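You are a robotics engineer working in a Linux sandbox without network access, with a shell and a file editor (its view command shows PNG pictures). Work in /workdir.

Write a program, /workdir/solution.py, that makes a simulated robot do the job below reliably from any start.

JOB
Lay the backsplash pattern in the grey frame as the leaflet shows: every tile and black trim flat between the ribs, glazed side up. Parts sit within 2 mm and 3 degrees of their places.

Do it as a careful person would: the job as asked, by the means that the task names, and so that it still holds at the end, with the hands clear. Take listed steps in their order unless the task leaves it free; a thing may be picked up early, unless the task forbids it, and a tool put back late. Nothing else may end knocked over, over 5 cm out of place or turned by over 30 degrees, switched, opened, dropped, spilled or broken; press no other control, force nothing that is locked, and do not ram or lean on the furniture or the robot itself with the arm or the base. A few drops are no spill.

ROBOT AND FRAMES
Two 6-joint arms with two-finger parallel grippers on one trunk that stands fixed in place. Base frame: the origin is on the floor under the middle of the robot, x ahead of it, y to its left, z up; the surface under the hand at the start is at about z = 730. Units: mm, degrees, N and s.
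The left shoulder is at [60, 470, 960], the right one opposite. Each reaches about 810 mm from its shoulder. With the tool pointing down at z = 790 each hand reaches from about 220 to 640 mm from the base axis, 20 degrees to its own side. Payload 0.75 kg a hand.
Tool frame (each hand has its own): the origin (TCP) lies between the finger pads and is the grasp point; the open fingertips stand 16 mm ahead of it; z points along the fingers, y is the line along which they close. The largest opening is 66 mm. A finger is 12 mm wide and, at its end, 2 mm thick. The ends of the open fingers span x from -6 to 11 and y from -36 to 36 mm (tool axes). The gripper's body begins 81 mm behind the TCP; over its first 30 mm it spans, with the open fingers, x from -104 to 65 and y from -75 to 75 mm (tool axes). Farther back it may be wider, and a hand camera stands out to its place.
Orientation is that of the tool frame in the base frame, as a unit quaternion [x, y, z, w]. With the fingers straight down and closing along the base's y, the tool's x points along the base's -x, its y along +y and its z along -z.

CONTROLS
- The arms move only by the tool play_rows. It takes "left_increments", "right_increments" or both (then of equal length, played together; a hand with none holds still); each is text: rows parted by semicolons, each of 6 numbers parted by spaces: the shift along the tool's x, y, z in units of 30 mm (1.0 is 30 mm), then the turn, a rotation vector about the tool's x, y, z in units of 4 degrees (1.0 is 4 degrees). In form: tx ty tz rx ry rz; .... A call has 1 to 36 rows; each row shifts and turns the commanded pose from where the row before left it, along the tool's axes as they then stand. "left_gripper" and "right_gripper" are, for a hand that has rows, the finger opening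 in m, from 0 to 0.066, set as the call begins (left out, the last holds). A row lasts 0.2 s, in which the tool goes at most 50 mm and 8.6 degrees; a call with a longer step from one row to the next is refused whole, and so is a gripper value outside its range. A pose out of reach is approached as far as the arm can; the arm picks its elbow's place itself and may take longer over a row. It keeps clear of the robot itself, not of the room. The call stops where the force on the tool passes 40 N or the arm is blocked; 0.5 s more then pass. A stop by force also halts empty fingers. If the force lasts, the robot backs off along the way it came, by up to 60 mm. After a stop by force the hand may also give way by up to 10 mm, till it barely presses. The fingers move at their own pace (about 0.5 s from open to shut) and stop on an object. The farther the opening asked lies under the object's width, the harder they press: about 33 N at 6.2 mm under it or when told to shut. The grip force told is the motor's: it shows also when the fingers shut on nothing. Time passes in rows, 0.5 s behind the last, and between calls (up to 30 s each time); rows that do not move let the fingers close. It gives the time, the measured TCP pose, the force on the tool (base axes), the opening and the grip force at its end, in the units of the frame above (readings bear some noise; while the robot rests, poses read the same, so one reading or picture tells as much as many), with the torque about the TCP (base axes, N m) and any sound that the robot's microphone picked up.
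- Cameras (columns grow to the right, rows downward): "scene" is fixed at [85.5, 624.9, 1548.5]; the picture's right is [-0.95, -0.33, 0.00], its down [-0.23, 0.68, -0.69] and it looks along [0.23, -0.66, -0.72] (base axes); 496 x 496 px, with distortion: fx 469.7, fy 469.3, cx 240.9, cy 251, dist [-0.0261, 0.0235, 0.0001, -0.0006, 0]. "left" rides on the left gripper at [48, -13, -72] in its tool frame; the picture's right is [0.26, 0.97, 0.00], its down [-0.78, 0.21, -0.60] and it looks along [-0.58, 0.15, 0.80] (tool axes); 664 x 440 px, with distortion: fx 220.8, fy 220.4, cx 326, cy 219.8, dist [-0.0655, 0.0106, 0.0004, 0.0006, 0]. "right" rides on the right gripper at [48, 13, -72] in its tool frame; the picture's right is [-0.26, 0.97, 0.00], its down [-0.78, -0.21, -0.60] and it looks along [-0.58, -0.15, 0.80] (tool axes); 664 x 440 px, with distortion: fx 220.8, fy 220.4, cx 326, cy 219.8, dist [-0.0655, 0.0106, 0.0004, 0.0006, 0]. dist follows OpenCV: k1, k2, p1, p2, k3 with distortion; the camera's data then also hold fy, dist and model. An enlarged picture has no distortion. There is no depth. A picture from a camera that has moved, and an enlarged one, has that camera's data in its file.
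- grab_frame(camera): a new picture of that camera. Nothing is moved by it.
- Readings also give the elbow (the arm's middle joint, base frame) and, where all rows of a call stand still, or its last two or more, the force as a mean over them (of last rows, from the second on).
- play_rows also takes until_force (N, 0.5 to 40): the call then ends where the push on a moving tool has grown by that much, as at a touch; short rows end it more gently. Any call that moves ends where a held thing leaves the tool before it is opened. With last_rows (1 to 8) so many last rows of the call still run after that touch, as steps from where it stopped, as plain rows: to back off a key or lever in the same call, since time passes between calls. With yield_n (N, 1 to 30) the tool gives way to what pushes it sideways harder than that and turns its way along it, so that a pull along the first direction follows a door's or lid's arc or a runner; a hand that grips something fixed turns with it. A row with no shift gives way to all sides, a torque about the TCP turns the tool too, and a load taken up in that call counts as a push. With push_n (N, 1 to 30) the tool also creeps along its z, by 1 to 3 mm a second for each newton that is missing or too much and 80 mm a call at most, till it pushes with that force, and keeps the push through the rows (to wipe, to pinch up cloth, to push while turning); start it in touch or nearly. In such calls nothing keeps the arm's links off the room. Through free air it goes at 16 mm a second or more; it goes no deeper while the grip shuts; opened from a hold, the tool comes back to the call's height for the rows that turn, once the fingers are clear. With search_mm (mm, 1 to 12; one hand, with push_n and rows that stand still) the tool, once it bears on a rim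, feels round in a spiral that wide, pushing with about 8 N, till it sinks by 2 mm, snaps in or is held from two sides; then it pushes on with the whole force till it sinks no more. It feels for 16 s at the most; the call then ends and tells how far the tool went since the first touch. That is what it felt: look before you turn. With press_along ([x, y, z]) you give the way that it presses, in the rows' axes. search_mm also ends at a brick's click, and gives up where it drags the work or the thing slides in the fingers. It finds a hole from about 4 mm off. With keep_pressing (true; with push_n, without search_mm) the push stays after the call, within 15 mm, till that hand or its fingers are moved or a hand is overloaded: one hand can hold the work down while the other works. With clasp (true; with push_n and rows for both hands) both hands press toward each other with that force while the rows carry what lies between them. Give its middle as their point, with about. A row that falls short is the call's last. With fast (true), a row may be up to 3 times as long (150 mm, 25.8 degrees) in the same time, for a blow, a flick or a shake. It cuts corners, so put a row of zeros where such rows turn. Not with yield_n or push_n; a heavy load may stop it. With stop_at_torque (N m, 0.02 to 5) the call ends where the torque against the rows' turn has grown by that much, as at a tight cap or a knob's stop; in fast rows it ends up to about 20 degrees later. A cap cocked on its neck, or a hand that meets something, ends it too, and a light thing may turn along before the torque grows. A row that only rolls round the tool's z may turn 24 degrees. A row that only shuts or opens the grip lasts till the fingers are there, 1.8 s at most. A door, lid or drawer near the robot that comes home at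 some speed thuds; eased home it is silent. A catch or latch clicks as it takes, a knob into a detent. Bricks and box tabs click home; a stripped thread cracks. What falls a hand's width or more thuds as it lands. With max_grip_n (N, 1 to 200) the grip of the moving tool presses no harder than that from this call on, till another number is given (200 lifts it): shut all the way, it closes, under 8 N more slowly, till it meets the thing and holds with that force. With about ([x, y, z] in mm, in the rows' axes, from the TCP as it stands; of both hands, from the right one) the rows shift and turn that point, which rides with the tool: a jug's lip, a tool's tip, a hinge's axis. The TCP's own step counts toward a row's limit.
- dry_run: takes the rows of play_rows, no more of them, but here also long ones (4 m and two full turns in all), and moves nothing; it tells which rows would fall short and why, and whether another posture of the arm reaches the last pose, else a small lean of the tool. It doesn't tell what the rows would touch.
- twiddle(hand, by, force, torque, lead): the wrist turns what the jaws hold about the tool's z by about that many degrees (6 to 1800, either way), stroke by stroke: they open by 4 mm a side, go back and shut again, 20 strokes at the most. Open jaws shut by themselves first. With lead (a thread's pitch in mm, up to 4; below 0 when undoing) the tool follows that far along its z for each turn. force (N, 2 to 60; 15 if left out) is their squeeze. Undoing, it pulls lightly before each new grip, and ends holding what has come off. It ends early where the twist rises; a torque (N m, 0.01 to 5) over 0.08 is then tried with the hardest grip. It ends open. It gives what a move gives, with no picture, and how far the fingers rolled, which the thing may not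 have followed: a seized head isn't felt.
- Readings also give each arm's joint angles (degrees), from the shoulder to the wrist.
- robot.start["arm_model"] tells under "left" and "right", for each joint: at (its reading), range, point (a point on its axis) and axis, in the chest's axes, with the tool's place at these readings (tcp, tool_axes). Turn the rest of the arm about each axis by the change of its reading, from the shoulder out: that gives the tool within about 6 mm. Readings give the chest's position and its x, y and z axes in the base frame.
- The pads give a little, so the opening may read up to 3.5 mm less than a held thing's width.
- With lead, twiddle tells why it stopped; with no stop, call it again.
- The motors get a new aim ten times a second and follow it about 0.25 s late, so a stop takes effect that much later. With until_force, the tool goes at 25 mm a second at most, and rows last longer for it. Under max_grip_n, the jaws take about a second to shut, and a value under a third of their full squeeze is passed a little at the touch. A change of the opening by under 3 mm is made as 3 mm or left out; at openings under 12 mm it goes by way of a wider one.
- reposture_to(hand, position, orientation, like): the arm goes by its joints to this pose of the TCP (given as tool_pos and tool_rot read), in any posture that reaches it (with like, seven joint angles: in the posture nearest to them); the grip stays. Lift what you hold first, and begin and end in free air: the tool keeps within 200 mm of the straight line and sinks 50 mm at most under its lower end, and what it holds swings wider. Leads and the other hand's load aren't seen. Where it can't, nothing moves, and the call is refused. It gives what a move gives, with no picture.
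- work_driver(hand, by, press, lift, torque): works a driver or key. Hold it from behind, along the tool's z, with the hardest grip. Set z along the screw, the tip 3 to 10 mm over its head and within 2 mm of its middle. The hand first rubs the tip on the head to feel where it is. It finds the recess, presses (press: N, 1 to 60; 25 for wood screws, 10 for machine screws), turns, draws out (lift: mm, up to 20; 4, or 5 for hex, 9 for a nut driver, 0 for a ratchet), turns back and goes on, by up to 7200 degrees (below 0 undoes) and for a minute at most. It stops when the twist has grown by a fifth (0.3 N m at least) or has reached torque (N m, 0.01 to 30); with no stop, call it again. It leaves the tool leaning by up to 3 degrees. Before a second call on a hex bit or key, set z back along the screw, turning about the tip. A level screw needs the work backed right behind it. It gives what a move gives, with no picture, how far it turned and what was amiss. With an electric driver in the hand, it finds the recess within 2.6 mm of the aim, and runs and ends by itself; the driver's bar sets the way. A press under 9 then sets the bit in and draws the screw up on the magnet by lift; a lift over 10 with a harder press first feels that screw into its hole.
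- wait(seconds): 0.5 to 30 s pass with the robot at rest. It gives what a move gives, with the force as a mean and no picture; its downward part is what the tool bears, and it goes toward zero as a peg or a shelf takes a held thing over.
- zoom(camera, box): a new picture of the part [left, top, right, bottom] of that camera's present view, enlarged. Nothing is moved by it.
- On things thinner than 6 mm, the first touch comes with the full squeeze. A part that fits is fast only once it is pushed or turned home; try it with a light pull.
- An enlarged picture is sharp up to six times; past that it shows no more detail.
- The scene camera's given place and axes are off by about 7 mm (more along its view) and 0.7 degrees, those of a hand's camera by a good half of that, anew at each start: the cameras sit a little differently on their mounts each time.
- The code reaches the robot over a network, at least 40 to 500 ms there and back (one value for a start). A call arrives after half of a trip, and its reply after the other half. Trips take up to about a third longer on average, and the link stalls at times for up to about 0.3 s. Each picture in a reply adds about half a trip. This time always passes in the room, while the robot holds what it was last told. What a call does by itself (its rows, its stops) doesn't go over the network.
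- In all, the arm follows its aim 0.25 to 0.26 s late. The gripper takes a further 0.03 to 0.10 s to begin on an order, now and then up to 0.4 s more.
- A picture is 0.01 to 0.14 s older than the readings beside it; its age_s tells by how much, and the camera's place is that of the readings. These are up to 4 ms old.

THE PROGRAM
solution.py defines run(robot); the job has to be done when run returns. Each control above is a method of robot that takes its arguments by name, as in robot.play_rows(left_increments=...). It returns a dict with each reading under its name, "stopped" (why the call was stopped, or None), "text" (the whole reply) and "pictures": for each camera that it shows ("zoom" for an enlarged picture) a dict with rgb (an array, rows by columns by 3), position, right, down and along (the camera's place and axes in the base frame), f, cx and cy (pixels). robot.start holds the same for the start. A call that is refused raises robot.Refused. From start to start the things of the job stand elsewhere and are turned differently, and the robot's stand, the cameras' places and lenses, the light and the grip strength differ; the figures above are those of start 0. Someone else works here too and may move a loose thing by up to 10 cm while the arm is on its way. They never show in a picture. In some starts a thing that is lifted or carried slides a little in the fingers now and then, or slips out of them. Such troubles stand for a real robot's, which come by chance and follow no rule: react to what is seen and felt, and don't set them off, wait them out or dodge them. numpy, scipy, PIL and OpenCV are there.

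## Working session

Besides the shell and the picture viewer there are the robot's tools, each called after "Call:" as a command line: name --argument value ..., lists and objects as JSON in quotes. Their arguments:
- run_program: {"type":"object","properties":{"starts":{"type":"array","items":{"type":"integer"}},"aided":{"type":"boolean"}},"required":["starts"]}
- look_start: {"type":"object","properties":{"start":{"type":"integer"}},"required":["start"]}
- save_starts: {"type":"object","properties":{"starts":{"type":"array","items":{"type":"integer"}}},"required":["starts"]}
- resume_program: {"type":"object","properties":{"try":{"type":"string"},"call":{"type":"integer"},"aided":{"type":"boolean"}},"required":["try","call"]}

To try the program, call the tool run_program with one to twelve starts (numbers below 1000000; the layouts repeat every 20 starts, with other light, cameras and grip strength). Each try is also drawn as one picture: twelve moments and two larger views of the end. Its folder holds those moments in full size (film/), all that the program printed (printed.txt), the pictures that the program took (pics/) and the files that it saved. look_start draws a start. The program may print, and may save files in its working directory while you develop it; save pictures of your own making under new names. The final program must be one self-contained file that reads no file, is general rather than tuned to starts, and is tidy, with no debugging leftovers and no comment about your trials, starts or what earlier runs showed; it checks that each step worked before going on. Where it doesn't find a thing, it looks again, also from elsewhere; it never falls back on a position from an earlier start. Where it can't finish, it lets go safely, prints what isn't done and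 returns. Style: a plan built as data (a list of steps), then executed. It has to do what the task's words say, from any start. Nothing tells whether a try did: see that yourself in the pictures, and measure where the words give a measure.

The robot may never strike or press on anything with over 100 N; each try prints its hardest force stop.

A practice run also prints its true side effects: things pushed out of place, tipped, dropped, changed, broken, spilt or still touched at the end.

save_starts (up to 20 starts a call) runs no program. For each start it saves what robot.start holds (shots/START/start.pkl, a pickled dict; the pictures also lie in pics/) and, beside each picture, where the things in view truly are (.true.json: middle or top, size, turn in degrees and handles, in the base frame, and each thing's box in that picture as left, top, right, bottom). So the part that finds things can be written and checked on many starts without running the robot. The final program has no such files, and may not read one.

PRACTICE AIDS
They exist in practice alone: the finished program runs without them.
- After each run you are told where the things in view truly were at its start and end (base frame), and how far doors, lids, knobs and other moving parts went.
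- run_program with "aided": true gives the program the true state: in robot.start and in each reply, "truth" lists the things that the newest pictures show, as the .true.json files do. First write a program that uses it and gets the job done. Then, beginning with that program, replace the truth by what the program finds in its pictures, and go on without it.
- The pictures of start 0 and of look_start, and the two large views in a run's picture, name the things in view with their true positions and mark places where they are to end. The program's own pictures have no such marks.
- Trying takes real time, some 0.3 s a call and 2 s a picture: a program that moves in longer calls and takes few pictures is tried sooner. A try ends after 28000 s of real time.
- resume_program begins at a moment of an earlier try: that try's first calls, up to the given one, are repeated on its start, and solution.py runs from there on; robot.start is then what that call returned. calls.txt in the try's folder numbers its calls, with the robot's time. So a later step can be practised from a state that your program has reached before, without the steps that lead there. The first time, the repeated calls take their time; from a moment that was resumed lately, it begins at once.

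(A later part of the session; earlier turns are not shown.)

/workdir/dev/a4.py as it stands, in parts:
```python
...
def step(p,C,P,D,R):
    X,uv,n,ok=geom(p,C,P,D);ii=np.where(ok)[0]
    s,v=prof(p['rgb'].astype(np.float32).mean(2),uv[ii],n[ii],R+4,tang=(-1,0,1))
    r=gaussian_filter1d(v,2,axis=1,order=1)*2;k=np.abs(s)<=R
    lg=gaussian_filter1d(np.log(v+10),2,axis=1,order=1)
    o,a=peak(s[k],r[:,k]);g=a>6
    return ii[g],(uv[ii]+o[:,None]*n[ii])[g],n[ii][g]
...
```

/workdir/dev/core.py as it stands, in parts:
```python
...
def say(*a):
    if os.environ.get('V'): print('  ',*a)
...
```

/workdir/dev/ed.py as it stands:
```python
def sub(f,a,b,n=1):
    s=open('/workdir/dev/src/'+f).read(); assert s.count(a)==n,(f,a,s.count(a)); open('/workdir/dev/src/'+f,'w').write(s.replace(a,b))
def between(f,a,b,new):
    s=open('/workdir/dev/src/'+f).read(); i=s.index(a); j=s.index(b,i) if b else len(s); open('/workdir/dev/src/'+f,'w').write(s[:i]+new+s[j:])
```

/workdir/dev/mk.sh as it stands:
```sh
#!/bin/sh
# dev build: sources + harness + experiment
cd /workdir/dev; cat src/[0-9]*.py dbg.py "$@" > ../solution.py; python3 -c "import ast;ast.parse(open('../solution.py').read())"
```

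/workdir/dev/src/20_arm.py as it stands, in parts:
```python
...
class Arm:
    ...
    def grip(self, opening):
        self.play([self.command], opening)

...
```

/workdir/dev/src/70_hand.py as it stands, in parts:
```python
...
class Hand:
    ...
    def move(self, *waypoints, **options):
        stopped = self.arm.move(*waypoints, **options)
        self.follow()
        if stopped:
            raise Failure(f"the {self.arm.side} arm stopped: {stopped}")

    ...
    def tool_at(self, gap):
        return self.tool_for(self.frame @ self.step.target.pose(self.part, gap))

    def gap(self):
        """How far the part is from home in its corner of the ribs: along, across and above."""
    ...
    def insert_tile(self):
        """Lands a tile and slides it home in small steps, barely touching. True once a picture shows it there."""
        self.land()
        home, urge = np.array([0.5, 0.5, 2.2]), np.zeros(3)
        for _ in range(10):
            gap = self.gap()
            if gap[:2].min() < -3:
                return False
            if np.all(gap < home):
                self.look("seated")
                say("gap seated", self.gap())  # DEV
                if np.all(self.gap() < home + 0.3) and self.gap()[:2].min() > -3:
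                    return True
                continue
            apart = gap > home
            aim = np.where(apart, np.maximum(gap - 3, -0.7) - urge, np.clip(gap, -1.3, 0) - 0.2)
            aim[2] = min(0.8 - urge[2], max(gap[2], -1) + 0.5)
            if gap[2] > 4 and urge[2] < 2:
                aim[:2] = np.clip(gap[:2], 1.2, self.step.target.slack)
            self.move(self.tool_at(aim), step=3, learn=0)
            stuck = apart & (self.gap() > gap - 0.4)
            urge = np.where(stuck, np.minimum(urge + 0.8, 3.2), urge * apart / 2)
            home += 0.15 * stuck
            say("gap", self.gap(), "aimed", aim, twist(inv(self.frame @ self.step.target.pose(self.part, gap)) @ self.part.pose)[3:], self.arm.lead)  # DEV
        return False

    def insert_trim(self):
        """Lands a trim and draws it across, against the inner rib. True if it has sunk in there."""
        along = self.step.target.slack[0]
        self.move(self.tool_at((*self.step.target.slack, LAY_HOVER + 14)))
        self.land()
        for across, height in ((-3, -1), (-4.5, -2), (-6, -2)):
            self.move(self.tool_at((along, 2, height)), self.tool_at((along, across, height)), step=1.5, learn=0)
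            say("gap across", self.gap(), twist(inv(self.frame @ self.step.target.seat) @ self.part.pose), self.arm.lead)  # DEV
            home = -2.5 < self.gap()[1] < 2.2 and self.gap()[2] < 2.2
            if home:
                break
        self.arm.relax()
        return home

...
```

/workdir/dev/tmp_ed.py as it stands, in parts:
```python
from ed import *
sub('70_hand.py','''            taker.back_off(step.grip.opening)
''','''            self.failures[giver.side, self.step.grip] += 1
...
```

```bash
cd /workdir/dev; python3 - <<'E'
from ed import *
sub('70_hand.py','''                say("gap seated", self.gap())  # DEV
                if np.all(self.gap() < home + 0.3) and self.gap()[:2].min() > -3:
                    return True
''','''                gap = self.gap()
                say("gap seated", self.gap())  # DEV
                if np.all(gap < home + 0.3) and gap[:2].min() > -3:
                    self.draw_in(gap)
                    return True
''')
sub('70_hand.py','''    def insert_trim(self):''','''    def draw_in(self, gap):
        """A tile that still hovers may ride on the rib at its far end, which a leaning camera tells poorly."""
        if gap[2] > 1.5 and self.step.target.toward[0] < 0:
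            self.move(self.tool_at((gap[0] - gap[2] * self.step.grip.lean / 25, gap[1], 0.5)), step=3, learn=0)
            say("drawn in", self.gap(), self.arm.lead)  # DEV

    def insert_trim(self):''')
E
./mk.sh; cat src/15_job.py; grep -n "STEP\|stopped\|Could\|found\|missing" /workdir/runs/047_start2096/dbg.txt | tail -n 14 | cut -c1-200; cat q57.py; tail -n 30 /workdir/runs/047_start2096/printed.txt | cut -c1-300
```

```text
# ---------------------------------------------------------------- the job

BOARD_Z, FLOOR_Z = 742.0, 754.0
# How far the board reaches from the frame's middle: toward the robot, away from it, and to either side.
BOARD_BEHIND, BOARD_AHEAD, BOARD_ASIDE = 260.0, 135.0, 520.0
RIB_HEIGHT, GRID, PLAY = 5.0, 48.0, 1.25
FRAME_SIZE, OUTER_RIBS = (242.0, 338.0), (226.0, 322.0)
SIZES = {"square": (45.0, 45.0, 12.0), "long": (93.0, 45.0, 12.0),
         "short trim": (189.0, 14.0, 20.0), "long trim": (319.0, 14.0, 20.0)}
# For each glaze, and the bare clay under it: the mix of red, green, blue, colourfulness and saturation in which it
# stands out, and the limits that tell it from the others. These are logarithms, against the frame's grey: red over
# blue, green over both, and lightness.
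GLAZES = {"blue": ((-0.8, -0.2, 1.0, 0.0, 0), ((-9, -0.38), (-0.3, 0.12), (-9, 9))),
          "green": ((-0.8, 1.0, -0.2, 0.0, 0), ((-0.6, 0.25), (0.16, 9), (-9, 9))),
          "yellow": ((0.4, 0.6, -1.0, 0.0, 0), ((0.5, 9), (0.16, 9), (-9, 9))),
          "white": ((0.1, 0.2, 0.2, -0.5, 0), ((-0.3, 0.19), (-0.12, 0.12), (0.12, 9))),
          "shaded white": ((0.1, 0.2, 0.2, -0.5, 0), ((-0.3, 0.19), (-0.12, 0.12), (-0.16, 9))),
          "black": ((-0.15, -0.15, -0.1, 0.0, -200), ((-0.4, 0.2), (-0.15, 0.13), (-9, -0.5))),
          "clay": ((2.0, -2.8, 0.7, 0.0, 0), ((0.46, 9), (-0.4, 0.008), (-1.2, 9)))}


@dataclass(frozen=True)
class Place:
    """Where a part belongs: its middle and heading in the frame (x away from the robot, y to its left)."""
    name: str
    colour: str
    shape: str
    x: float
    y: float
    yaw: float = 0.0

    @property
    def kind(self):
        return self.colour, self.shape

    @property
    def pose(self):
        return motion(self.x, self.y, SIZES[self.shape][2], rz=self.yaw)


def tile_place(colour, rows, columns):
    """Rows count from the frame's far side, columns from its left."""
    shape = "square" if len(rows) == len(columns) else "long"
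    return Place(f"{colour} {shape} tile at row {rows[0] + 1}, column {columns[0] + 1}", colour, shape,
                 (1.5 - np.mean(rows)) * GRID, (2.5 - np.mean(columns)) * GRID, 90.0 * (len(columns) - 1))


# The leaflet's steps. Within a step the order leaves every tile one free side for a finger.
LEAFLET = [
    [tile_place(colour, (0,), (column,))
     for column, colour in enumerate(("blue", "white", "blue", "blue", "white", "blue"))],
    [tile_place("green", (1, 2), (2,)), tile_place("white", (1,), (0, 1)), tile_place("yellow", (2,), (1,)),
     tile_place("green", (2, 3), (0,)), tile_place("white", (3,), (1, 2))],
    [tile_place("white", (1,), (3, 4)), tile_place("green", (2, 3), (3,)), tile_place("yellow", (2,), (4,)),
     tile_place("green", (1, 2), (5,)), tile_place("white", (3,), (4, 5))],
    [Place("far trim", "black", "long trim", 104.5, 0.0, 90.0),
     Place("left trim", "black", "short trim", 0.0, 152.5), Place("right trim", "black", "short trim", 0.0, -152.5),
     Place("near trim", "black", "long trim", -104.5, 0.0, 90.0)],
]

PLACES = list(itertools.chain(*LEAFLET))
542:   STEP left trim lay left 0/0/0/6.5 call 633 (array([ 1, -1]), 12, 0, (18.0))
560:   STEP left trim shove left 20/0/-106.5/11.0 call 655 20.486193033003246
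570:   STEP right trim lay right 0/0/0/6.5 call 665 (array([1, 1]), 12, 0, (18.0))
579:right trim: the right arm stopped on its way: INJECTED drop
589:      found black short trim 0 [ 440.14  -88.21  785.88    0.33   -0.36 -177.81]
590:   survey missing {} 20
591:   STEP right trim lay right 0/0/0/6.5 call 694 (array([1, 1]), 12, 0, (18.0))
609:   STEP right trim shove right 20/0/-106.5/11.0 call 728 20.212032427465317
619:   STEP near trim lay left 0/0/0/6.5 call 738 (array([1, 1]), 12, -90, (18.0))
628:near trim: the left arm stopped on its way: INJECTED drop
809:   survey missing {('black', 'long trim'): 1} 19
982:   survey missing {('black', 'long trim'): 1} 19
1155:   survey missing {('black', 'long trim'): 1} 19
1156:Could not lay the near trim no part for the near trim is within reach
from core import *
ims=[]
for a in sys.argv[1:]:
    n,s,c=map(int,a.split(':'));r=Run(n,s);nt=[x for x in r.notes if x['n']>=c][0];print(a,nt['n'],nt['tag']);v=r.view(nt);ims.append(bgr(v)[20:-60,20:-20])
save(ims,2)
calls 1557 s 3600
```

Call:
run_program --starts '[2034,2104,2097,2027,2113,2117]' --aided true

```text
start 2034: the program ran to its end; ended at 1369 s after 901 calls; force stops 0; side effects: none; picture: runs/048_start2034/film.png
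truly, at the start (base frame, mm): setting frame middle [505.0, 40.0, 750.0], turned -90.0 degrees; long tile middle [455.0, 279.0, 748.0], turned 3.0 degrees; long tile middle [455.0, 445.0, 748.0], turned -2.0 degrees; long tile middle [573.0, 362.0, 748.0], turned 0.0 degrees; long tile middle [337.0, 279.0, 748.0], turned 2.0 degrees; square tile middle [495.0, -285.0, 748.0], turned -93.0 degrees; long tile middle [455.0, 362.0, 748.0], turned 3.0 degrees; long tile middle [573.0, 279.0, 748.0], turned -2.0 degrees; long tile middle [337.0, 362.0, 748.0], turned 0.0 degrees; long tile middle [573.0, 445.0, 748.0], turned 2.0 degrees; square tile middle [415.0, -365.0, 748.0], turned -93.0 degrees; square tile middle [335.0, -285.0, 748.0], turned -87.0 degrees; square tile middle [495.0, -365.0, 748.0], turned -92.0 degrees; square tile middle [575.0, -285.0, 748.0], turned -90.0 degrees; square tile middle [331.0, -378.0, 748.0], turned -144.0 degrees; square tile middle [575.0, -365.0, 748.0], turned -93.0 degrees
truly, at the end (base frame, mm): setting frame middle [529.0, 60.0, 750.0], turned -89.0 degrees; long tile middle [482.0, 35.0, 760.0], turned 1.0 degrees; long tile middle [480.0, 179.0, 760.0], turned 1.0 degrees; long tile middle [458.0, -37.0, 760.0], turned -89.0 degrees; square tile middle [507.0, -12.0, 760.0], turned -89.0 degrees; long tile middle [554.0, 12.0, 760.0], turned -89.0 degrees; long tile middle [529.0, 83.0, 760.0], turned 1.0 degrees; long tile middle [530.0, -60.0, 760.0], turned -179.0 degrees; long tile middle [552.0, 156.0, 760.0], turned -89.0 degrees; square tile middle [505.0, 132.0, 760.0], turned 1.0 degrees; square tile middle [601.0, 85.0, 760.0], turned 1.0 degrees; square tile middle [600.0, 133.0, 760.0], turned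 1.0 degrees; square tile middle [603.0, -60.0, 760.0], turned -90.0 degrees; square tile middle [599.0, 181.0, 760.0], turned 1.0 degrees; square tile middle [602.0, -11.0, 760.0], turned -89.0 degrees; square tile middle [601.0, 36.0, 760.0], turned 1.0 degrees
calls 901 s 1752

start 2104: the program ran to its end; ended at 975 s after 570 calls; force stops 0; side effects: none; picture: runs/048_start2104/film.png
truly, at the start (base frame, mm): setting frame middle [555.0, 90.0, 750.0], turned -90.0 degrees; long tile middle [505.0, 329.0, 748.0], turned 3.0 degrees; long tile middle [505.0, 495.0, 748.0], turned -2.0 degrees; long tile middle [635.0, 408.0, 748.0], turned -167.0 degrees; long tile middle [387.0, 329.0, 748.0], turned 2.0 degrees; square tile middle [551.0, -255.0, 748.0], turned -5.0 degrees; long tile middle [505.0, 412.0, 748.0], turned 3.0 degrees; long tile middle [623.0, 329.0, 748.0], turned -2.0 degrees; long tile middle [387.0, 412.0, 748.0], turned 0.0 degrees; long tile middle [623.0, 495.0, 748.0], turned 2.0 degrees; square tile middle [465.0, -315.0, 748.0], turned -93.0 degrees; square tile middle [393.0, -247.0, 748.0], turned 46.0 degrees; square tile middle [539.0, -323.0, 748.0], turned -6.0 degrees; square tile middle [625.0, -235.0, 748.0], turned -90.0 degrees; square tile middle [385.0, -315.0, 748.0], turned -88.0 degrees; square tile middle [625.0, -315.0, 748.0], turned -93.0 degrees
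truly, at the end (base frame, mm): setting frame middle [555.0, 90.0, 750.0], turned -90.0 degrees; long tile middle [579.0, 186.0, 760.0], turned -90.0 degrees; long tile middle [505.0, 495.0, 748.0], turned -2.0 degrees; long tile middle [635.0, 408.0, 748.0], turned -167.0 degrees; long tile middle [387.0, 329.0, 748.0], turned 2.0 degrees; square tile middle [551.0, -255.0, 748.0], turned -5.0 degrees; long tile middle [484.0, 138.0, 760.0], turned -90.0 degrees; long tile middle [555.0, 114.0, 760.0], turned 0.0 degrees; long tile middle [507.0, 210.0, 760.0], turned 0.0 degrees; long tile middle [578.0, 42.0, 762.0], turned -88.0 degrees; square tile middle [531.0, 162.0, 760.0], turned 0.0 degrees; square tile middle [627.0, 66.0, 760.0], turned 91.0 degrees; square tile middle [627.0, 18.0, 760.0], turned 90.0 degrees; square tile middle [627.0, -30.0, 760.0], turned -90.0 degrees; square tile middle [627.0, 114.0, 760.0], turned 0.0 degrees; square tile middle [627.0, 162.0, 760.0], turned 0.0 degrees
calls 570 s 1201

start 2097: the program ran to its end; ended at 1515 s after 977 calls; force stops 0; side effects: none; picture: runs/048_start2097/film.png
truly, at the start (base frame, mm): setting frame middle [555.0, 40.0, 750.0], turned -90.0 degrees; long tile middle [505.0, 279.0, 748.0], turned 3.0 degrees; long tile middle [505.0, 445.0, 748.0], turned -2.0 degrees; long tile middle [623.0, 362.0, 748.0], turned 0.0 degrees; long tile middle [387.0, 279.0, 748.0], turned 2.0 degrees; square tile middle [564.0, -278.0, 748.0], turned -171.0 degrees; long tile middle [505.0, 362.0, 748.0], turned 3.0 degrees; long tile middle [623.0, 279.0, 748.0], turned -2.0 degrees; long tile middle [387.0, 362.0, 748.0], turned 0.0 degrees; long tile middle [623.0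, 445.0, 748.0], turned 2.0 degrees; square tile middle [468.0, -375.0, 748.0], turned -43.0 degrees; square tile middle [367.0, -294.0, 748.0], turned 127.0 degrees; square tile middle [545.0, -365.0, 748.0], turned -92.0 degrees; square tile middle [645.0, -278.0, 748.0], turned -98.0 degrees; square tile middle [385.0, -365.0, 748.0], turned -88.0 degrees; square tile middle [625.0, -365.0, 748.0], turned -93.0 degrees
truly, at the end (base frame, mm): setting frame middle [555.0, 40.0, 750.0], turned -90.0 degrees; long tile middle [580.0, 136.0, 760.0], turned -90.0 degrees; long tile middle [507.0, 159.0, 760.0], turned 0.0 degrees; long tile middle [507.0, 16.0, 760.0], turned 0.0 degrees; long tile middle [483.0, -56.0, 760.0], turned -90.0 degrees; square tile middle [532.0, -32.0, 760.0], turned 180.0 degrees; long tile middle [483.0, 88.0, 760.0], turned -90.0 degrees; long tile middle [556.0, 64.0, 760.0], turned 0.0 degrees; long tile middle [555.0, -80.0, 760.0], turned 180.0 degrees; long tile middle [579.0, -8.0, 760.0], turned -90.0 degrees; square tile middle [531.0, 112.0, 760.0], turned 90.0 degrees; square tile middle [627.0, 64.0, 760.0], turned -180.0 degrees; square tile middle [627.0, 112.0, 760.0], turned 0.0 degrees; square tile middle [627.0, -80.0, 760.0], turned -90.0 degrees; square tile middle [627.0, 160.0, 760.0], turned -90.0 degrees; square tile middle [627.0, -32.0, 760.0], turned -90.0 degrees
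calls 977 s 1944

start 2027: the program ran to its end; ended at 1388 s after 816 calls; force stops 0; side effects: none; picture: runs/048_start2027/film.png
truly, at the start (base frame, mm): setting frame middle [555.0, 90.0, 750.0], turned -90.0 degrees; long tile middle [505.0, 329.0, 748.0], turned 3.0 degrees; long tile middle [505.0, 495.0, 748.0], turned -2.0 degrees; long tile middle [623.0, 412.0, 748.0], turned 0.0 degrees; long tile middle [387.0, 329.0, 748.0], turned 2.0 degrees; square tile middle [545.0, -235.0, 748.0], turned -93.0 degrees; long tile middle [505.0, 412.0, 748.0], turned 3.0 degrees; long tile middle [623.0, 329.0, 748.0], turned -2.0 degrees; long tile middle [387.0, 412.0, 748.0], turned 0.0 degrees; long tile middle [623.0, 495.0, 748.0], turned 2.0 degrees; square tile middle [465.0, -315.0, 748.0], turned -93.0 degrees; square tile middle [370.0, -230.0, 748.0], turned -27.0 degrees; square tile middle [545.0, -315.0, 748.0], turned -92.0 degrees; square tile middle [625.0, -235.0, 748.0], turned -90.0 degrees; square tile middle [385.0, -315.0, 748.0], turned -88.0 degrees; square tile middle [625.0, -315.0, 748.0], turned -93.0 degrees
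truly, at the end (base frame, mm): setting frame middle [555.0, 90.0, 750.0], turned -90.0 degrees; long tile middle [579.0, 185.0, 760.0], turned -90.0 degrees; long tile middle [555.0, -30.0, 760.0], turned 180.0 degrees; long tile middle [507.0, 66.0, 760.0], turned -1.0 degrees; long tile middle [484.0, -6.0, 760.0], turned -90.0 degrees; square tile middle [532.0, 18.0, 760.0], turned 0.0 degrees; long tile middle [484.0, 138.0, 760.0], turned -90.0 degrees; long tile middle [556.0, 114.0, 760.0], turned 0.0 degrees; long tile middle [507.0, 209.0, 760.0], turned 0.0 degrees; long tile middle [579.0, 41.0, 760.0], turned -90.0 degrees; square tile middle [532.0, 161.0, 760.0], turned -1.0 degrees; square tile middle [627.0, 65.0, 760.0], turned 0.0 degrees; square tile middle [627.0, 18.0, 760.0], turned 1.0 degrees; square tile middle [628.0, -30.0, 760.0], turned -91.0 degrees; square tile middle [627.0, 114.0, 760.0], turned 0.0 degrees; square tile middle [627.0, 162.0, 760.0], turned 0.0 degrees
calls 816 s 1797

start 2113: the program ran to its end; ended at 1293 s after 796 calls; force stops 0; side effects: none; picture: runs/048_start2113/film.png
truly, at the start (base frame, mm): setting frame middle [555.0, 40.0, 750.0], turned -90.0 degrees; long tile middle [505.0, 279.0, 748.0], turned 3.0 degrees; long tile middle [505.0, 445.0, 748.0], turned -2.0 degrees; long tile middle [623.0, 362.0, 748.0], turned 0.0 degrees; long tile middle [387.0, 279.0, 748.0], turned 2.0 degrees; square tile middle [545.0, -285.0, 748.0], turned -93.0 degrees; long tile middle [505.0, 362.0, 748.0], turned 3.0 degrees; long tile middle [623.0, 279.0, 748.0], turned -2.0 degrees; long tile middle [387.0, 362.0, 748.0], turned 0.0 degrees; long tile middle [605.0, 452.0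, 748.0], turned -71.0 degrees; square tile middle [464.0, -378.0, 748.0], turned -155.0 degrees; square tile middle [385.0, -285.0, 748.0], turned -87.0 degrees; square tile middle [545.0, -365.0, 748.0], turned -92.0 degrees; square tile middle [625.0, -285.0, 748.0], turned -90.0 degrees; square tile middle [385.0, -365.0, 748.0], turned -88.0 degrees; square tile middle [614.0, -383.0, 748.0], turned -72.0 degrees
truly, at the end (base frame, mm): setting frame middle [555.0, 40.0, 750.0], turned -90.0 degrees; long tile middle [579.0, 136.0, 760.0], turned -90.0 degrees; long tile middle [555.0, 64.0, 760.0], turned 0.0 degrees; long tile middle [555.0, -80.0, 760.0], turned 180.0 degrees; long tile middle [579.0, -8.0, 760.0], turned -90.0 degrees; square tile middle [531.0, -32.0, 760.0], turned -90.0 degrees; long tile middle [483.0, 88.0, 760.0], turned -90.0 degrees; long tile middle [507.0, 16.0, 760.0], turned 0.0 degrees; long tile middle [507.0, 160.0, 760.0], turned 0.0 degrees; long tile middle [483.0, -56.0, 760.0], turned -90.0 degrees; square tile middle [531.0, 112.0, 760.0], turned 0.0 degrees; square tile middle [627.0, 16.0, 760.0], turned 0.0 degrees; square tile middle [626.0, 112.0, 760.0], turned 0.0 degrees; square tile middle [627.0, -80.0, 760.0], turned -90.0 degrees; square tile middle [627.0, 64.0, 760.0], turned 0.0 degrees; square tile middle [627.0, -32.0, 760.0], turned -90.0 degrees
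calls 796 s 1628

start 2117: the program ran to its end; ended at 1295 s after 841 calls; force stops 0; side effects: none; picture: runs/048_start2117/film.png
truly, at the start (base frame, mm): setting frame middle [555.0, 40.0, 750.0], turned -90.0 degrees; long tile middle [505.0, 279.0, 748.0], turned 3.0 degrees; long tile middle [505.0, 445.0, 748.0], turned -2.0 degrees; long tile middle [623.0, 362.0, 748.0], turned 0.0 degrees; long tile middle [387.0, 279.0, 748.0], turned 2.0 degrees; square tile middle [564.0, -278.0, 748.0], turned -171.0 degrees; long tile middle [505.0, 362.0, 748.0], turned 3.0 degrees; long tile middle [623.0, 279.0, 748.0], turned -2.0 degrees; long tile middle [387.0, 362.0, 748.0], turned 0.0 degrees; long tile middle [623.0, 445.0, 748.0], turned 2.0 degrees; square tile middle [468.0, -375.0, 748.0], turned -43.0 degrees; square tile middle [367.0, -294.0, 748.0], turned 127.0 degrees; square tile middle [545.0, -365.0, 748.0], turned -92.0 degrees; square tile middle [645.0, -278.0, 748.0], turned -98.0 degrees; square tile middle [385.0, -365.0, 748.0], turned -88.0 degrees; square tile middle [625.0, -365.0, 748.0], turned -93.0 degrees
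truly, at the end (base frame, mm): setting frame middle [553.0, 40.0, 750.0], turned -90.0 degrees; long tile middle [578.0, 136.0, 760.0], turned -90.0 degrees; long tile middle [506.0, 160.0, 760.0], turned 0.0 degrees; long tile middle [506.0, 16.0, 760.0], turned 0.0 degrees; long tile middle [481.0, -56.0, 760.0], turned -90.0 degrees; square tile middle [530.0, -32.0, 760.0], turned -90.0 degrees; long tile middle [482.0, 88.0, 760.0], turned -90.0 degrees; long tile middle [553.0, 64.0, 760.0], turned -1.0 degrees; long tile middle [553.0, -80.0, 760.0], turned 180.0 degrees; long tile middle [577.0, -8.0, 760.0], turned -90.0 degrees; square tile middle [529.0, 112.0, 760.0], turned 89.0 degrees; square tile middle [625.0, 64.0, 760.0], turned 180.0 degrees; square tile middle [625.0, 112.0, 760.0], turned 0.0 degrees; square tile middle [625.0, -80.0, 760.0], turned -90.0 degrees; square tile middle [625.0, 160.0, 760.0], turned 0.0 degrees; square tile middle [625.0, -32.0, 760.0], turned -90.0 degrees
calls 841 s 1665
```

```bash
cd /workdir/dev; cat dig.py; python3 dig.py 48 | cut -c1-260; grep -n "STEP" ../runs/048_start2104/dbg.txt | tail -n 8| cut -c1-200; grep -c "drawn in" ../runs/048*/dbg.txt
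```

```text
import sys,glob,re
for d in sorted(glob.glob(f'/workdir/runs/{int(sys.argv[1]):03d}_start{sys.argv[2] if len(sys.argv)>2 else "*"}')):
    L=open((glob.glob(d+'/dbg.txt')+[d+'/printed.txt'])[0]).read().split('\n');print('==',d.split('/')[-1],[l for l in L if l.startswith('calls')],[l for l in L if l.startswith('checkpoint')][-1:])
    out=[];place=None
    for l in L:
        l=re.sub(r'np.float\d+','',l)
        if l.startswith('   STEP'):
            m=re.match(r'   STEP (.*?) (lay|put_down|stand_up|shove|clear_away) (\w+) (\S+) call (\d+)',l);name=m[1].replace(' tile at row ',' r').replace(', column ','c')
            if name!=place: out.append([name]);place=name
            out[-1].append(f'{m[2]}:{m[3][0]}@{m[5]}')
        elif l.startswith('   [stopped]'): out and out[-1].append('SLIP!' if 'held thing' in l else 'STOP!')
        elif l and not l.startswith(('   ','checkpoint','calls')): (out[-1] if out else print(l) or []).append('<'+('drop' if 'INJECTED' in l else 'slip' if 'held thing' in l or 'on its way: stopped in row' in l and 'force' not in l else l[l.find(':')+1:][:60].strip())+'>' if not l.startswith('Could') else '<<'+l[:100]+'>>')
    for o in out:
        acts=[a.split(':')[0] for a in o[1:]]
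        normal=(['lay'],['put_down','lay']) if 'trim' not in o[0] else (['lay','shove'],['put_down','lay','shove'])
        if acts not in normal: print('  ',' '.join(o))
== 048_start2027 ['calls 816 real s 1797 robot s 1387.8'] ['checkpoint 17 call 814']
== 048_start2034 ['calls 901 real s 1752 robot s 1368.5'] ['checkpoint 12 call 660']
   yellow square r3c5 lay:r@494 shove:l@546 shove:l@561
   far trim lay:l@660 lay:l@700 <the part is no longer where it was seen> lay:l@713 <the part is no longer where it was seen> lay:l@726 <the part is no longer where it was seen> lay:l@741 <the part is no longer where it was seen> lay:l@754 <the part is no long
== 048_start2097 ['calls 977 real s 1944 robot s 1515.0'] ['checkpoint 17 call 975']
   white long r2c4 lay:l@382 SLIP! <slip> lay:l@405
   green long r2c6 put_down:l@516 lay:r@533 <the fingers did not come down beside the part> lay:r@562
   far trim lay:l@625 put_down:l@669 lay:r@683 shove:r@726 shove:r@753 shove:r@772
== 048_start2104 ['calls 570 real s 1201 robot s 974.8'] ['checkpoint 7 call 460']
   green long r3c1 lay:l@390 <the part is no longer where it was seen> lay:l@403
   white long r2c4 lay:l@460 shove:l@490 shove:l@502 shove:l@512 <<Could not lay the white long tile at row 2, column 4: no part for the white long tile at row 2, colu>>
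== 048_start2113 ['calls 796 real s 1628 robot s 1292.4'] ['checkpoint 12 call 635']
   white long r4c2 lay:l@362 <the part is no longer where it was seen> lay:l@375
   white long r2c4 lay:l@400 SLIP! <slip> put_down:l@425 lay:l@439
   green long r3c4 lay:l@468 SLIP! <slip> lay:l@495
   far trim lay:l@635 shove:l@666 shove:l@678 shove:l@690 <<Could not lay the far trim: no part for the far trim is within reach. Not done: lay the far trim, la>>
== 048_start2117 ['calls 841 real s 1665 robot s 1295.1'] ['checkpoint 17 call 839']
   green long r3c1 lay:l@364 SLIP! <slip>
288:   STEP yellow square tile at row 3, column 2 lay left 16/0/0/5.0 call 361 (array([1, 1]), 13, 0, (3.5))
320:   STEP green long tile at row 3, column 1 lay left 0/0/0/5.0 call 390 (array([1, 1]), 13, 0, (3.5))
331:   STEP green long tile at row 3, column 1 lay left 0/0/0/5.0 call 403 (array([1, 1]), 13, 0, (3.5))
358:   STEP white long tile at row 4, column 2 lay left 0/0/0/5.0 call 433 (array([-1, -1]), 13, -90, (3.5))
380:   STEP white long tile at row 2, column 4 lay left 16/0/0/5.0 call 460 (array([-1, -1]), 21, -90, (3.5))
405:   STEP white long tile at row 2, column 4 shove left 20/12/-58.5/3.5 call 490 6.382637827177618
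414:   STEP white long tile at row 2, column 4 shove left 20/12/-58.5/3.5 call 502 5.764997674694641
423:   STEP white long tile at row 2, column 4 shove left 20/12/-58.5/3.5 call 512 5.837944448153046
../runs/048_start2027/dbg.txt:0
../runs/048_start2034/dbg.txt:3
../runs/048_start2097/dbg.txt:0
../runs/048_start2104/dbg.txt:3
../runs/048_start2113/dbg.txt:0
../runs/048_start2117/dbg.txt:3
```

```bash
cd /workdir/dev; sed -n '380,440p' ../runs/048_start2104/dbg.txt | cut -c1-260
```

```text
   STEP white long tile at row 2, column 4 lay left 16/0/0/5.0 call 460 (array([-1, -1]), 21, -90, (3.5))
   part 132 132 moved [ 2.45 -1.76 -0.22  0.04  0.22 -0.27] 628.0
   part 132 132 moved [ 0.   -0.02  0.01 -0.1   0.01  0.03] 895.0
   grasp miss [ 0.49  0.14 -0.01  0.06 -0.14  0.15]
   held 113 113 moved [-0.31 -0.03 -0.69 -0.17 -0.51 -0.14] 44.2
   held 89 106 moved [ 1.1   0.11 -0.16  0.11  0.34  0.07] 44.2
   frame left 176 177 moved [ 0.59 -0.35  0.41  0.01 -0.02  0.16]
   gap above [2.45 1.2  8.58]
   held 92 108 moved [ 0.29 -0.   -0.14  0.12  0.11  0.01] 44.2
   frame left 180 183 moved [ 0.77 -0.26  0.16 -0.04  0.13  0.06]
   gap landed [ 3.3   1.31 -0.5 ] [-0.41  0.48 -0.04] [-0.19 -0.58 -0.43  0.33 -1.3  -0.49]
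   gap [ 1.02 -0.23  0.35] aimed [ 0.3 -0.7 -0. ] [ 0.15  0.01 -0.18] [ 0.07 -2.31 -0.04 -0.08 -0.12 -0.36]
   gap [ 0.75 -0.9   1.49] aimed [-0.7  -0.43  0.8 ] [ 0.09 -0.11 -0.25] [ 0.14 -2.19 -0.21  0.08 -0.08 -0.47]
   gap [ 0.55 -1.    2.19] aimed [-1.5 -1.1  0.8] [ 0.09 -0.11 -0.25] [ 0.15 -2.34  0.23  0.09 -0.37 -0.41]
   held 93 110 moved [ 0.1  -0.   -0.05  0.14 -0.65 -0.06] 44.2
   frame left 179 181 moved [0.62 0.02 0.17 0.01 0.09 0.05]
   gap seated [ 0.99 -0.66  1.47]
   frame left 311 315 moved [ 0.15 -0.05  0.1   0.06  0.01  0.11]
   locate long [((3.0), 93, 93, 0)] [-1.19 -1.37  2.45 -0.83  3.83  2.19]
   SEAT white long tile at row 2, column 4 [2.23 3.17 5.86] [-1.22 -1.4   2.45 -0.83  3.83  2.19] [0.45 0.43 0.53 0.99 0.42 0.29] TRUE [2. 1. 3.] yaw 2 tilt 3 frame [555.0, 90.0] -90.0
   frame left 535 536 moved [ 0.74  0.19 -0.25  0.05  0.09 -0.04]
   locate long [((2.89), 108, 108, 0)] [-2.02 -1.55  2.87  0.13  3.01  2.15]
   frame left 575 576 moved [ 0.21 -0.11  0.22 -0.07  0.32 -0.08]
   locate long [((2.87), 106, 107, 0)] [-0.   -0.61  0.02  0.58  0.05  0.02]
   SEAT white long tile at row 2, column 4 [3.08 4.15 5.59] [-2.13 -2.36  2.81  0.71  3.07  2.17] [0.47 0.52 0.36 0.34 0.36 0.31] TRUE [2. 1. 3.] yaw 2 tilt 3 frame [555.0, 90.0] -90.0
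   STEP white long tile at row 2, column 4 shove left 20/12/-58.5/3.5 call 490 6.382637827177618
   frame left 338 351 moved [-0.67 -0.01 -0.92 -0.14  0.02  0.17]
   grasp miss [-0.55 -0.23 -0.91  0.02  0.06 -0.09]
   shoved [ 1.76  2.42 -0.87] [-0.39  0.04 -1.35 -0.22  0.21 -0.26]
   frame left 527 528 moved [ 0.35 -0.01  0.29  0.05  0.06 -0.06]
   locate long [((2.4), 109, 109, 0)] [-1.49 -1.85  2.91  0.41  3.1   2.19]
   frame left 574 576 moved [ 0.09 -0.28  0.3  -0.08  0.3  -0.07]
   locate long [((2.99), 107, 108, 0)] [-0.01 -0.49  0.02  0.3  -0.02 -0.01]
   SEAT white long tile at row 2, column 4 [2.46 4.21 5.65] [-1.51 -2.41  2.86  0.71  3.08  2.18] [0.47 0.52 0.36 0.34 0.35 0.31] TRUE [2. 1. 3.] yaw 2 tilt 3 frame [555.0, 90.0] -90.0
   STEP white long tile at row 2, column 4 shove left 20/12/-58.5/3.5 call 502 5.764997674694641
   frame left 333 345 moved [-0.39 -0.29 -0.32 -0.19 -0.07  0.07]
   grasp miss [-0.51 -0.05  0.71  0.04  0.05 -0.01]
   shoved [ 0.46  1.92 -0.9 ] [-0.26  0.07 -1.76  0.19  0.75 -0.29]
   frame left 543 545 moved [ 0.33  0.4   0.28  0.03  0.06 -0.04]
   locate long [((2.91), 108, 108, 0)] [-1.52 -1.89  3.    0.28  3.14  2.26]
   frame left 578 580 moved [ 0.1  -0.25  0.43 -0.09  0.27 -0.05]
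   locate long [((2.99), 106, 107, 0)] [-0.09 -0.47 -0.02  0.31 -0.09 -0.03]
   SEAT white long tile at row 2, column 4 [2.56 4.25 5.64] [-1.59 -2.41  2.91  0.59  3.06  2.23] [0.47 0.52 0.36 0.34 0.35 0.31] TRUE [2. 1. 3.] yaw 2 tilt 3 frame [555.0, 90.0] -90.0
   STEP white long tile at row 2, column 4 shove left 20/12/-58.5/3.5 call 512 5.837944448153046
   frame left 328 336 moved [-0.37 -0.1  -0.56 -0.22 -0.08  0.05]
   grasp miss [ 0.71  0.04 -0.25 -0.    0.17 -0.16]
   shoved [3.04 0.34 1.68] [-0.3  -0.19 -1.23  0.05  0.15  0.15]
   frame left 531 532 moved [ 0.41 -0.01  0.03  0.05  0.04 -0.  ]
   locate long [((3.0), 108, 108, 0)] [ 0.13 -1.03  2.58 -4.88 -0.18  1.98]
   frame left 596 598 moved [-0.07 -0.36  0.32 -0.08  0.28 -0.06]
   locate long [((2.92), 108, 109, 0)] [ 0.03 -0.66  0.04  0.15  0.11  0.08]
   SEAT white long tile at row 2, column 4 [1.01 3.48 4.49] [ 0.17 -1.72  2.62 -4.73 -0.07  2.05] [0.49 0.55 0.35 0.32 0.32 0.34] TRUE [0. 1. 2.] yaw 2 tilt 7 frame [555.0, 90.0] -90.0
   frame left 1171 1181 moved [-1.08  0.87  0.36  0.06  0.03  0.03]
   locate long [((3.0), 132, 132, 0)] [ 0.21  0.16 -0.09 -0.    0.02 -0.08]
   frame left 103 105 moved [-0.35 -0.96 -2.61  0.13  0.12 -0.08]
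   locate long [((3.0), 113, 113, 0)] [ 0.45  0.2   0.85 -0.01  0.01  0.08]
   frame left 131 145 moved [ 0.28 -0.1  -0.74  0.08  0.15 -0.03]
   locate long [((3.0), 131, 131, 0)] [ 1.3  -1.1  -0.93 -0.02  0.21  0.03]
      found white long 0 [386.05 331.41 753.83  -0.04   0.24   2.15]
   locate long [((1.77), 19, 71, 0)] [ 5.96 -3.32  0.06  0.    0.   14.1 ]
   locate long [((0.78), 0, 132, 0)] [ 0.  0.  0. -0.  0. -0.]
```

```bash
cd /workdir/dev; awk '/STEP far trim/{f=1} f' ../runs/048_start2113/dbg.txt | head -n 75 | cut -c1-240
```

```text
   STEP far trim lay left 8/0/-30/6.5 call 635 (array([ 1, -1]), 22, -90, (111.64999999999999))
   frame left 1106 1114 moved [-0.45  0.4  -0.46  0.02  0.11 -0.03]
   locate long trim [((3.0), 238, 238, 0)] [-0.99 -0.12 -2.18  0.    0.01 -0.39]
   frame left 509 520 moved [-0.58  0.14 -0.38  0.1  -0.07  0.01]
   part 175 175 moved [-0.42 -0.68  0.19 -0.    0.05 -0.07] 4.0
   frame left 287 289 moved [-0.35 -0.26 -0.5   0.3   0.04  0.01]
   part 177 177 moved [ 1.    0.26  0.18  0.   -0.    0.02] 3.0
   grasp miss [-0.42 -0.29  0.16  0.01  0.11  0.11]
   held 159 159 moved [ 0.31  0.05  0.1  -0.02 -0.78  0.06] 13.4
   held 133 158 moved [-0.34 -0.04 -0.17 -0.05 -0.02 -0.09] 13.4
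   frame left 176 192 moved [ 0.73  0.69 -1.   -0.25 -0.12  0.12]
   gap above [109.73   4.75  15.66]
   frame left 113 116 moved [ 0.22 -0.84 -2.49 -0.44  0.04  0.15]
   gap landed [111.63   0.97   1.58] [ 0.01  0.02 -0.31] [ 0.07  0.02 -0.99  0.24 -0.14 -0.4 ]
   gap across [112.05  -0.36   2.22] [-111.62   -8.65    7.21   22.8     1.22    0.14] [-0.3  -2.5  -0.11 -0.18  0.01 -0.16]
   gap across [111.09  -0.58   1.84] [-110.74   -8.78    6.84   22.54    0.99    0.22] [-0.39 -3.03  1.11  0.32 -0.79 -0.47]
   frame left 179 180 moved [ 1.14  0.65 -0.27  0.05  0.14  0.11]
   locate long trim [((2.98), 228, 232, 0)] [-1.   -2.33  1.13  0.   -0.87 -0.02]
   frame left 163 163 moved [ 0.47 -0.4   0.11 -0.05  0.08 -0.  ]
   locate long trim [((2.99), 226, 229, 0)] [ 1.81 -0.09 -0.61  0.    0.67  0.33]
   SEAT far trim [110.35   3.29   7.62] [-110.27   -2.4     4.35    0.01    1.18    0.32] [0.77 0.47 0.35 0.17 0.19 0.24] 
   STEP far trim shove left -20/-24/171.5/11.0 call 666 -114.52475910519502
   frame left 0 0 moved [-0.  0.  0.  0. -0.  0.]
   grasp miss [ 0.52 -0.39 -0.2   0.52 -0.33 -0.33]
   shoved [-8.38  2.24  0.64] [-0.76 -0.01 -1.67  0.13  0.15 -0.44]
   frame left 314 315 moved [ 1.3  -0.23  0.65 -0.09  0.11  0.33]
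   locate long trim [((3.0), 234, 234, 0)] [-5.85 -2.63  2.86 -0.   -0.09 -0.8 ]
   frame left 308 308 moved [ 0.52 -0.43  0.59 -0.08  0.2   0.29]
   locate long trim [((3.0), 234, 234, 0)] [ 2.85  0.17 -0.26  0.01  0.95  0.76]
   SEAT far trim [3.05 2.65 5.09] [-3.03 -2.53  2.7   0.01  0.86 -0.04] [1.03 0.46 0.34 0.17 0.24 0.35] 
   STEP far trim shove left 20/24/-171.5/11.0 call 678 7.279098898395887
   frame left 54 57 moved [-0.98 -0.98 -1.3  -0.03  0.08  0.05]
   grasp miss [ 1.25  0.13 -0.82 -0.13  0.2   0.15]
   shoved [ 6.62 -0.91  0.3 ] [-0.59  0.08 -1.65 -0.03 -0.17 -0.59]
   frame left 303 303 moved [ 0.23 -0.68  0.01  0.01  0.15  0.27]
   locate long trim [((3.0), 234, 234, 0)] [-5.07 -2.7   2.86 -0.    0.13 -0.66]
   frame left 272 272 moved [ 0.33 -0.24  0.34 -0.07  0.22  0.21]
   locate long trim [((3.0), 234, 234, 0)] [ 2.    0.36 -0.32  0.01  0.68  0.49]
   SEAT far trim [3.11 2.83 4.83] [-3.08 -2.37  2.56  0.02  0.82 -0.17] [1.04 0.46 0.34 0.17 0.24 0.35] 
   STEP far trim shove left 20/24/-171.5/11.0 call 690 7.3266909920943135
   frame left 71 71 moved [-1.48 -0.95 -2.18 -0.07  0.02 -0.02]
   grasp miss [ 0.   -1.92  0.17  0.1  -0.18  0.22]
   shoved [6.48 2.41 0.71] [-0.67  0.04 -1.69  0.08  0.35 -0.41]
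   frame left 288 288 moved [ 0.24 -0.74  0.07  0.01  0.16  0.26]
   locate long trim [((2.99), 231, 234, 0)] [-4.09 -2.73  2.84 -0.    0.28 -0.53]
   frame left 246 246 moved [ 0.15 -0.05  0.79 -0.05  0.17  0.16]
   locate long trim [((2.97), 233, 234, 0)] [ 0.62  0.42 -0.41  0.01  0.46  0.25]
   SEAT far trim [3.52 3.11 4.49] [-3.47 -2.33  2.44  0.01  0.74 -0.28] [1.05 0.46 0.34 0.17 0.24 0.35] 
   frame left 1363 1428 moved [-1.43 -0.4   0.43  0.06  0.4  -0.17]
   locate long trim [((3.0), 222, 222, 0)] [ 1.27  4.   -7.2  -0.    0.26 -0.07]
   locate long trim [((3.0), 238, 238, 0)] [ 0.31 -0.23 -1.27 -0.    0.01  0.05]
   frame left 1101 1120 moved [-1.85 -1.13  0.11  0.    0.29 -0.12]
   locate long trim [((2.94), 219, 234, 0)] [-1.66  0.38  0.26  0.    0.02 -0.  ]
   frame left 1029 1113 moved [-2.5  -1.47  0.02  0.05  0.26 -0.11]
   locate long trim [((2.99), 231, 234, 0)] [ 1.73  0.91  0.97 -0.03  0.08 -0.07]
      found black long trim 0 [352.35  42.18 761.95  -0.11   0.06  89.73]
   locate long trim [((3.0), 214, 214, 0)] [-6.51  2.82 -0.88 -0.    0.06  0.17]
   locate long trim [((2.82), 212, 238, 0)] [-5.59 -1.69 -1.24  0.    0.26 -0.13]
   locate long trim [((3.0), 209, 210, 0)] [ 3.43  2.3  -2.06 -0.    0.5  -0.7 ]
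   locate long trim [((3.0), 211, 212, 0)] [ 5.9   2.03 -0.41 -0.    0.13 -0.4 ]
   locate long trim [((2.97), 194, 200, 0)] [-5.11  4.91 -6.93 -0.    0.53 -0.41]
   locate long trim [((2.97), 228, 234, 0)] [-1.65  2.2  -2.45 -0.    0.48 -0.5 ]
   locate long trim [((2.97), 115, 115, 0)] [-7.14  3.78 -3.53  0.    0.06  0.61]
   locate long trim [((1.91), 0, 0, 0)] [ 0.  0.  0.  0. -0.  0.]
   locate long trim [((2.96), 114, 114, 0)] [-7.14  1.37 -1.31  0.    0.05  0.66]
   locate long trim [((2.99), 144, 144, 0)] [ 6.84  2.47 -0.53  0.    0.06 -0.42]
   locate long trim [((0.49), 8, 236, 0)] [-0.59 -3.68  1.48 -0.    0.05  0.74]
   locate long trim [((2.98), 144, 144, 0)] [ 6.8   3.32 -0.71  0.    0.07 -0.19]
   locate long trim [((2.98), 142, 142, 0)] [ 2.75  1.77 -1.7   0.    0.2  -0.8 ]
   locate long trim [((2.97), 184, 187, 0)] [ 8.11  2.67 -0.46 -0.    0.1  -0.75]
   locate long trim [((2.97), 184, 187, 0)] [ 8.99  2.14 -0.36 -0.    0.12 -0.06]
   locate long trim [((2.97), 184, 187, 0)] [ 9.24  2.51 -0.43 -0.    0.1  -0.53]
   locate long trim [((2.83), 100, 103, 0)] [-6.25  4.24  0.99  0.   -0.32  1.41]
   locate long trim [((2.82), 72, 75, 0)] [-0.02 -0.89  0.21  0.    0.22 -0.26]
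   locate long trim [((0.0), 0, 18, 0)] [ 0. -0.  0. -0. -0. -0.]
```

```bash
cd /workdir/dev; awk '/STEP far trim/{f=1} f' ../runs/048_start2034/dbg.txt | head -n 75 | cut -c1-240
```

```text
   STEP far trim lay left 0/0/-30/6.5 call 660 (array([ 1, -1]), 22, -90, (111.64999999999999))
   frame left 1088 1099 moved [-0.69  0.28 -0.41 -0.03 -0.06  0.12]
   locate long trim [((3.0), 238, 238, 0)] [-0.06 -0.75 -1.09 -0.    0.01  0.01]
   frame left 444 445 moved [-0.61 -0.22  0.14  0.22 -0.15  0.15]
   part 182 182 moved [-1.21 -0.6  -0.01 -0.    0.03  0.07] 6.0
   frame left 318 318 moved [-0.26  0.09 -0.19  0.18 -0.08  0.08]
   part 180 180 moved [-0.02  0.26 -0.03  0.   -0.01 -0.01] 5.0
   grasp miss [-0.3   0.25 -0.25 -0.    0.08 -0.  ]
   held 163 163 moved [-0.3  -0.01 -0.13 -0.    0.11 -0.04] 13.5
   held 121 162 moved [ 0.01 -0.41  0.05 -0.02  1.35 -0.37] 13.5
   frame left 170 186 moved [ 0.96 -0.3   0.04  0.   -0.19  0.27]
   gap above [110.3    3.86  14.47]
   frame left 154 157 moved [ 0.79 -0.25 -0.55 -0.01  0.09  0.18]
   gap landed [112.81   2.77   2.63] [0.57 0.32 0.33] [ 0.15  0.09 -0.9  -0.43  0.06  0.5 ]
   gap across [112.31  -1.64   2.45] [-111.76   -9.8     7.45   22.44    1.48   -0.25] [-0.35 -2.18 -0.07 -0.14 -0.3  -0.51]
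   gap across [111.97  -2.76   3.32] [-111.57  -11.08    8.32   22.85    1.08    0.02] [-0.38 -1.69 -0.83 -0.17  0.5  -0.13]
   gap across [111.5   -2.47   3.47] [-111.08  -10.81    8.46   22.91    1.16   -0.07] [-0.4  -2.09 -0.   -0.19  0.1  -0.32]
   held 149 163 moved [-0.37 -0.03 -0.1   0.02  1.22  0.48] 13.5
   frame left 182 196 moved [ 0.05 -0.14 -0.44  0.09 -0.13  0.2 ]
   gap above [112.17   1.78   7.13]
   frame left 128 129 moved [ 0.49 -0.78 -1.32 -0.28  0.06  0.19]
   gap landed [111.34   3.39   4.34] [ 0.48  0.29 -0.29] [ 0.15 -0.19 -0.34 -0.12 -0.42 -0.28]
   gap across [111.88  -0.63   4.49] [-111.46   -8.9     9.49   22.73    1.17    0.05] [-0.32 -1.86 -0.39 -0.19 -0.18 -0.25]
   gap across [110.49  -1.69   4.52] [-110.15   -9.99    9.51   22.81    0.93   -0.1 ] [-0.3  -1.87 -0.21  0.06 -0.13 -0.54]
   gap across [111.43  -2.53   4.56] [-111.1   -10.95    9.54   23.13    0.93    0.16] [-0.33 -1.68 -0.67 -0.31  0.37 -0.02]
   frame left 212 215 moved [ 0.43  0.61 -0.04  0.    0.09  0.03]
   locate long trim [((2.98), 229, 234, 0)] [-0.94 -2.76  1.72  0.   -1.21  0.01]
   frame left 168 171 moved [ 0.52  0.42  0.15  0.03  0.02 -0.02]
   locate long trim [((2.88), 202, 229, 0)] [ 3.56 -0.02 -0.96 -0.    1.24  0.61]
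   SEAT far trim [108.61   4.55   8.55] [-108.48   -2.81    4.63    0.      1.41    0.63] [0.7  0.47 0.34 0.17 0.18 0.22] 
   STEP far trim lay left 38/0/-30/6.5 call 700 (array([-1, -1]), 22, -90, (18.0))
   frame left 447 474 moved [-0.56 -0.82  0.24  0.12  0.07 -0.02]
   part 93 174 moved [-4.18 -0.08 -0.41  0.    0.1  -0.26] 1.0
far trim: the part is no longer where it was seen
   frame left 1411 1466 moved [ 0.19 -0.36  0.23  0.01 -0.01  0.  ]
   locate long trim [((2.97), 226, 234, 0)] [ 5.96  4.84  5.42 -0.    0.61 -0.27]
   frame left 422 486 moved [ 0.56  0.25 -0.14  0.02  0.04  0.01]
   locate long trim [((2.96), 225, 234, 0)] [-1.04  0.06  0.08 -0.   -0.52  0.39]
   frame left 292 345 moved [ 0.02  0.49 -0.39  0.01 -0.07 -0.  ]
   locate long trim [((2.88), 201, 228, 0)] [-4.74  0.23 -0.88  0.   -1.57  0.68]
      found black long trim 0 [632.92 166.37 776.9    1.17  -1.16  91.25]
   survey missing {} 20
   STEP far trim lay left 38/0/-30/6.5 call 713 (array([-1, -1]), 22, -90, (18.0))
   frame left 436 476 moved [-0.5  -0.77 -0.08  0.17  0.03  0.02]
   part 52 172 moved [-4.55 -0.32 -0.47 -0.    0.11 -0.39] 1.0
far trim: the part is no longer where it was seen
   frame left 1408 1460 moved [-0.02 -0.34  0.03 -0.   -0.04  0.  ]
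   locate long trim [((2.97), 226, 234, 0)] [ 3.77  5.33  5.9   0.    0.52 -0.29]
   frame left 410 475 moved [ 0.54  0.28 -0.17  0.01  0.06  0.03]
   locate long trim [((2.96), 225, 234, 0)] [-0.02  0.05 -0.33 -0.   -0.11  0.15]
   frame left 310 361 moved [ 0.16  0.45 -0.28 -0.01 -0.08 -0.01]
   locate long trim [((2.88), 201, 228, 0)] [-5.3   0.17 -0.98  0.01 -1.88  0.8 ]
      found black long trim 0 [633.   166.53 776.86   1.17  -1.15  91.24]
   survey missing {} 20
   STEP far trim lay left 38/0/-30/6.5 call 726 (array([-1, -1]), 22, -90, (18.0))
   frame left 444 473 moved [-0.49 -0.78 -0.27  0.16  0.03  0.03]
   part 126 177 moved [ 0.17  0.75 -0.04 -0.   -0.01  0.13] 1.0
   frame left 302 333 moved [0.1  0.86 0.03 0.02 0.11 0.19]
   part 45 178 moved [-1.25 -0.09 -0.08  0.    0.05 -0.2 ] 0.0
far trim: the part is no longer where it was seen
   frame left 1394 1450 moved [ 0.07 -0.73  0.07 -0.03 -0.04 -0.04]
   locate long trim [((2.96), 225, 234, 0)] [ 7.22  5.84  5.74 -0.    0.52 -0.17]
   frame left 424 488 moved [ 0.53  0.31 -0.08 -0.01  0.01 -0.  ]
   locate long trim [((2.96), 225, 234, 0)] [-0.5   0.06 -0.3  -0.   -0.33  0.25]
   frame left 308 361 moved [ 0.39  0.4  -0.12  0.   -0.06 -0.03]
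   locate long trim [((2.88), 201, 228, 0)] [-4.81  0.2  -0.84  0.   -1.67  0.73]
      found black long trim 0 [633.02 166.36 776.91   1.17  -1.16  91.26]
   survey missing {} 20
   STEP far trim lay left 38/0/-30/6.5 call 741 (array([-1, -1]), 22, -90, (18.0))
   frame left 451 488 moved [-0.47 -0.74 -0.15  0.18  0.04 -0.01]
   part 52 171 moved [-4.22 -0.39 -0.47  0.    0.09 -0.35] 1.0
far trim: the part is no longer where it was seen
   frame left 1403 1459 moved [-0.02 -0.42  0.09  0.01 -0.01 -0.02]
   locate long trim [((2.97), 227, 234, 0)] [22.01  5.08  5.43 -0.    0.53 -0.22]
   frame left 418 483 moved [ 0.62  0.27 -0.08  0.01  0.01  0.04]
```

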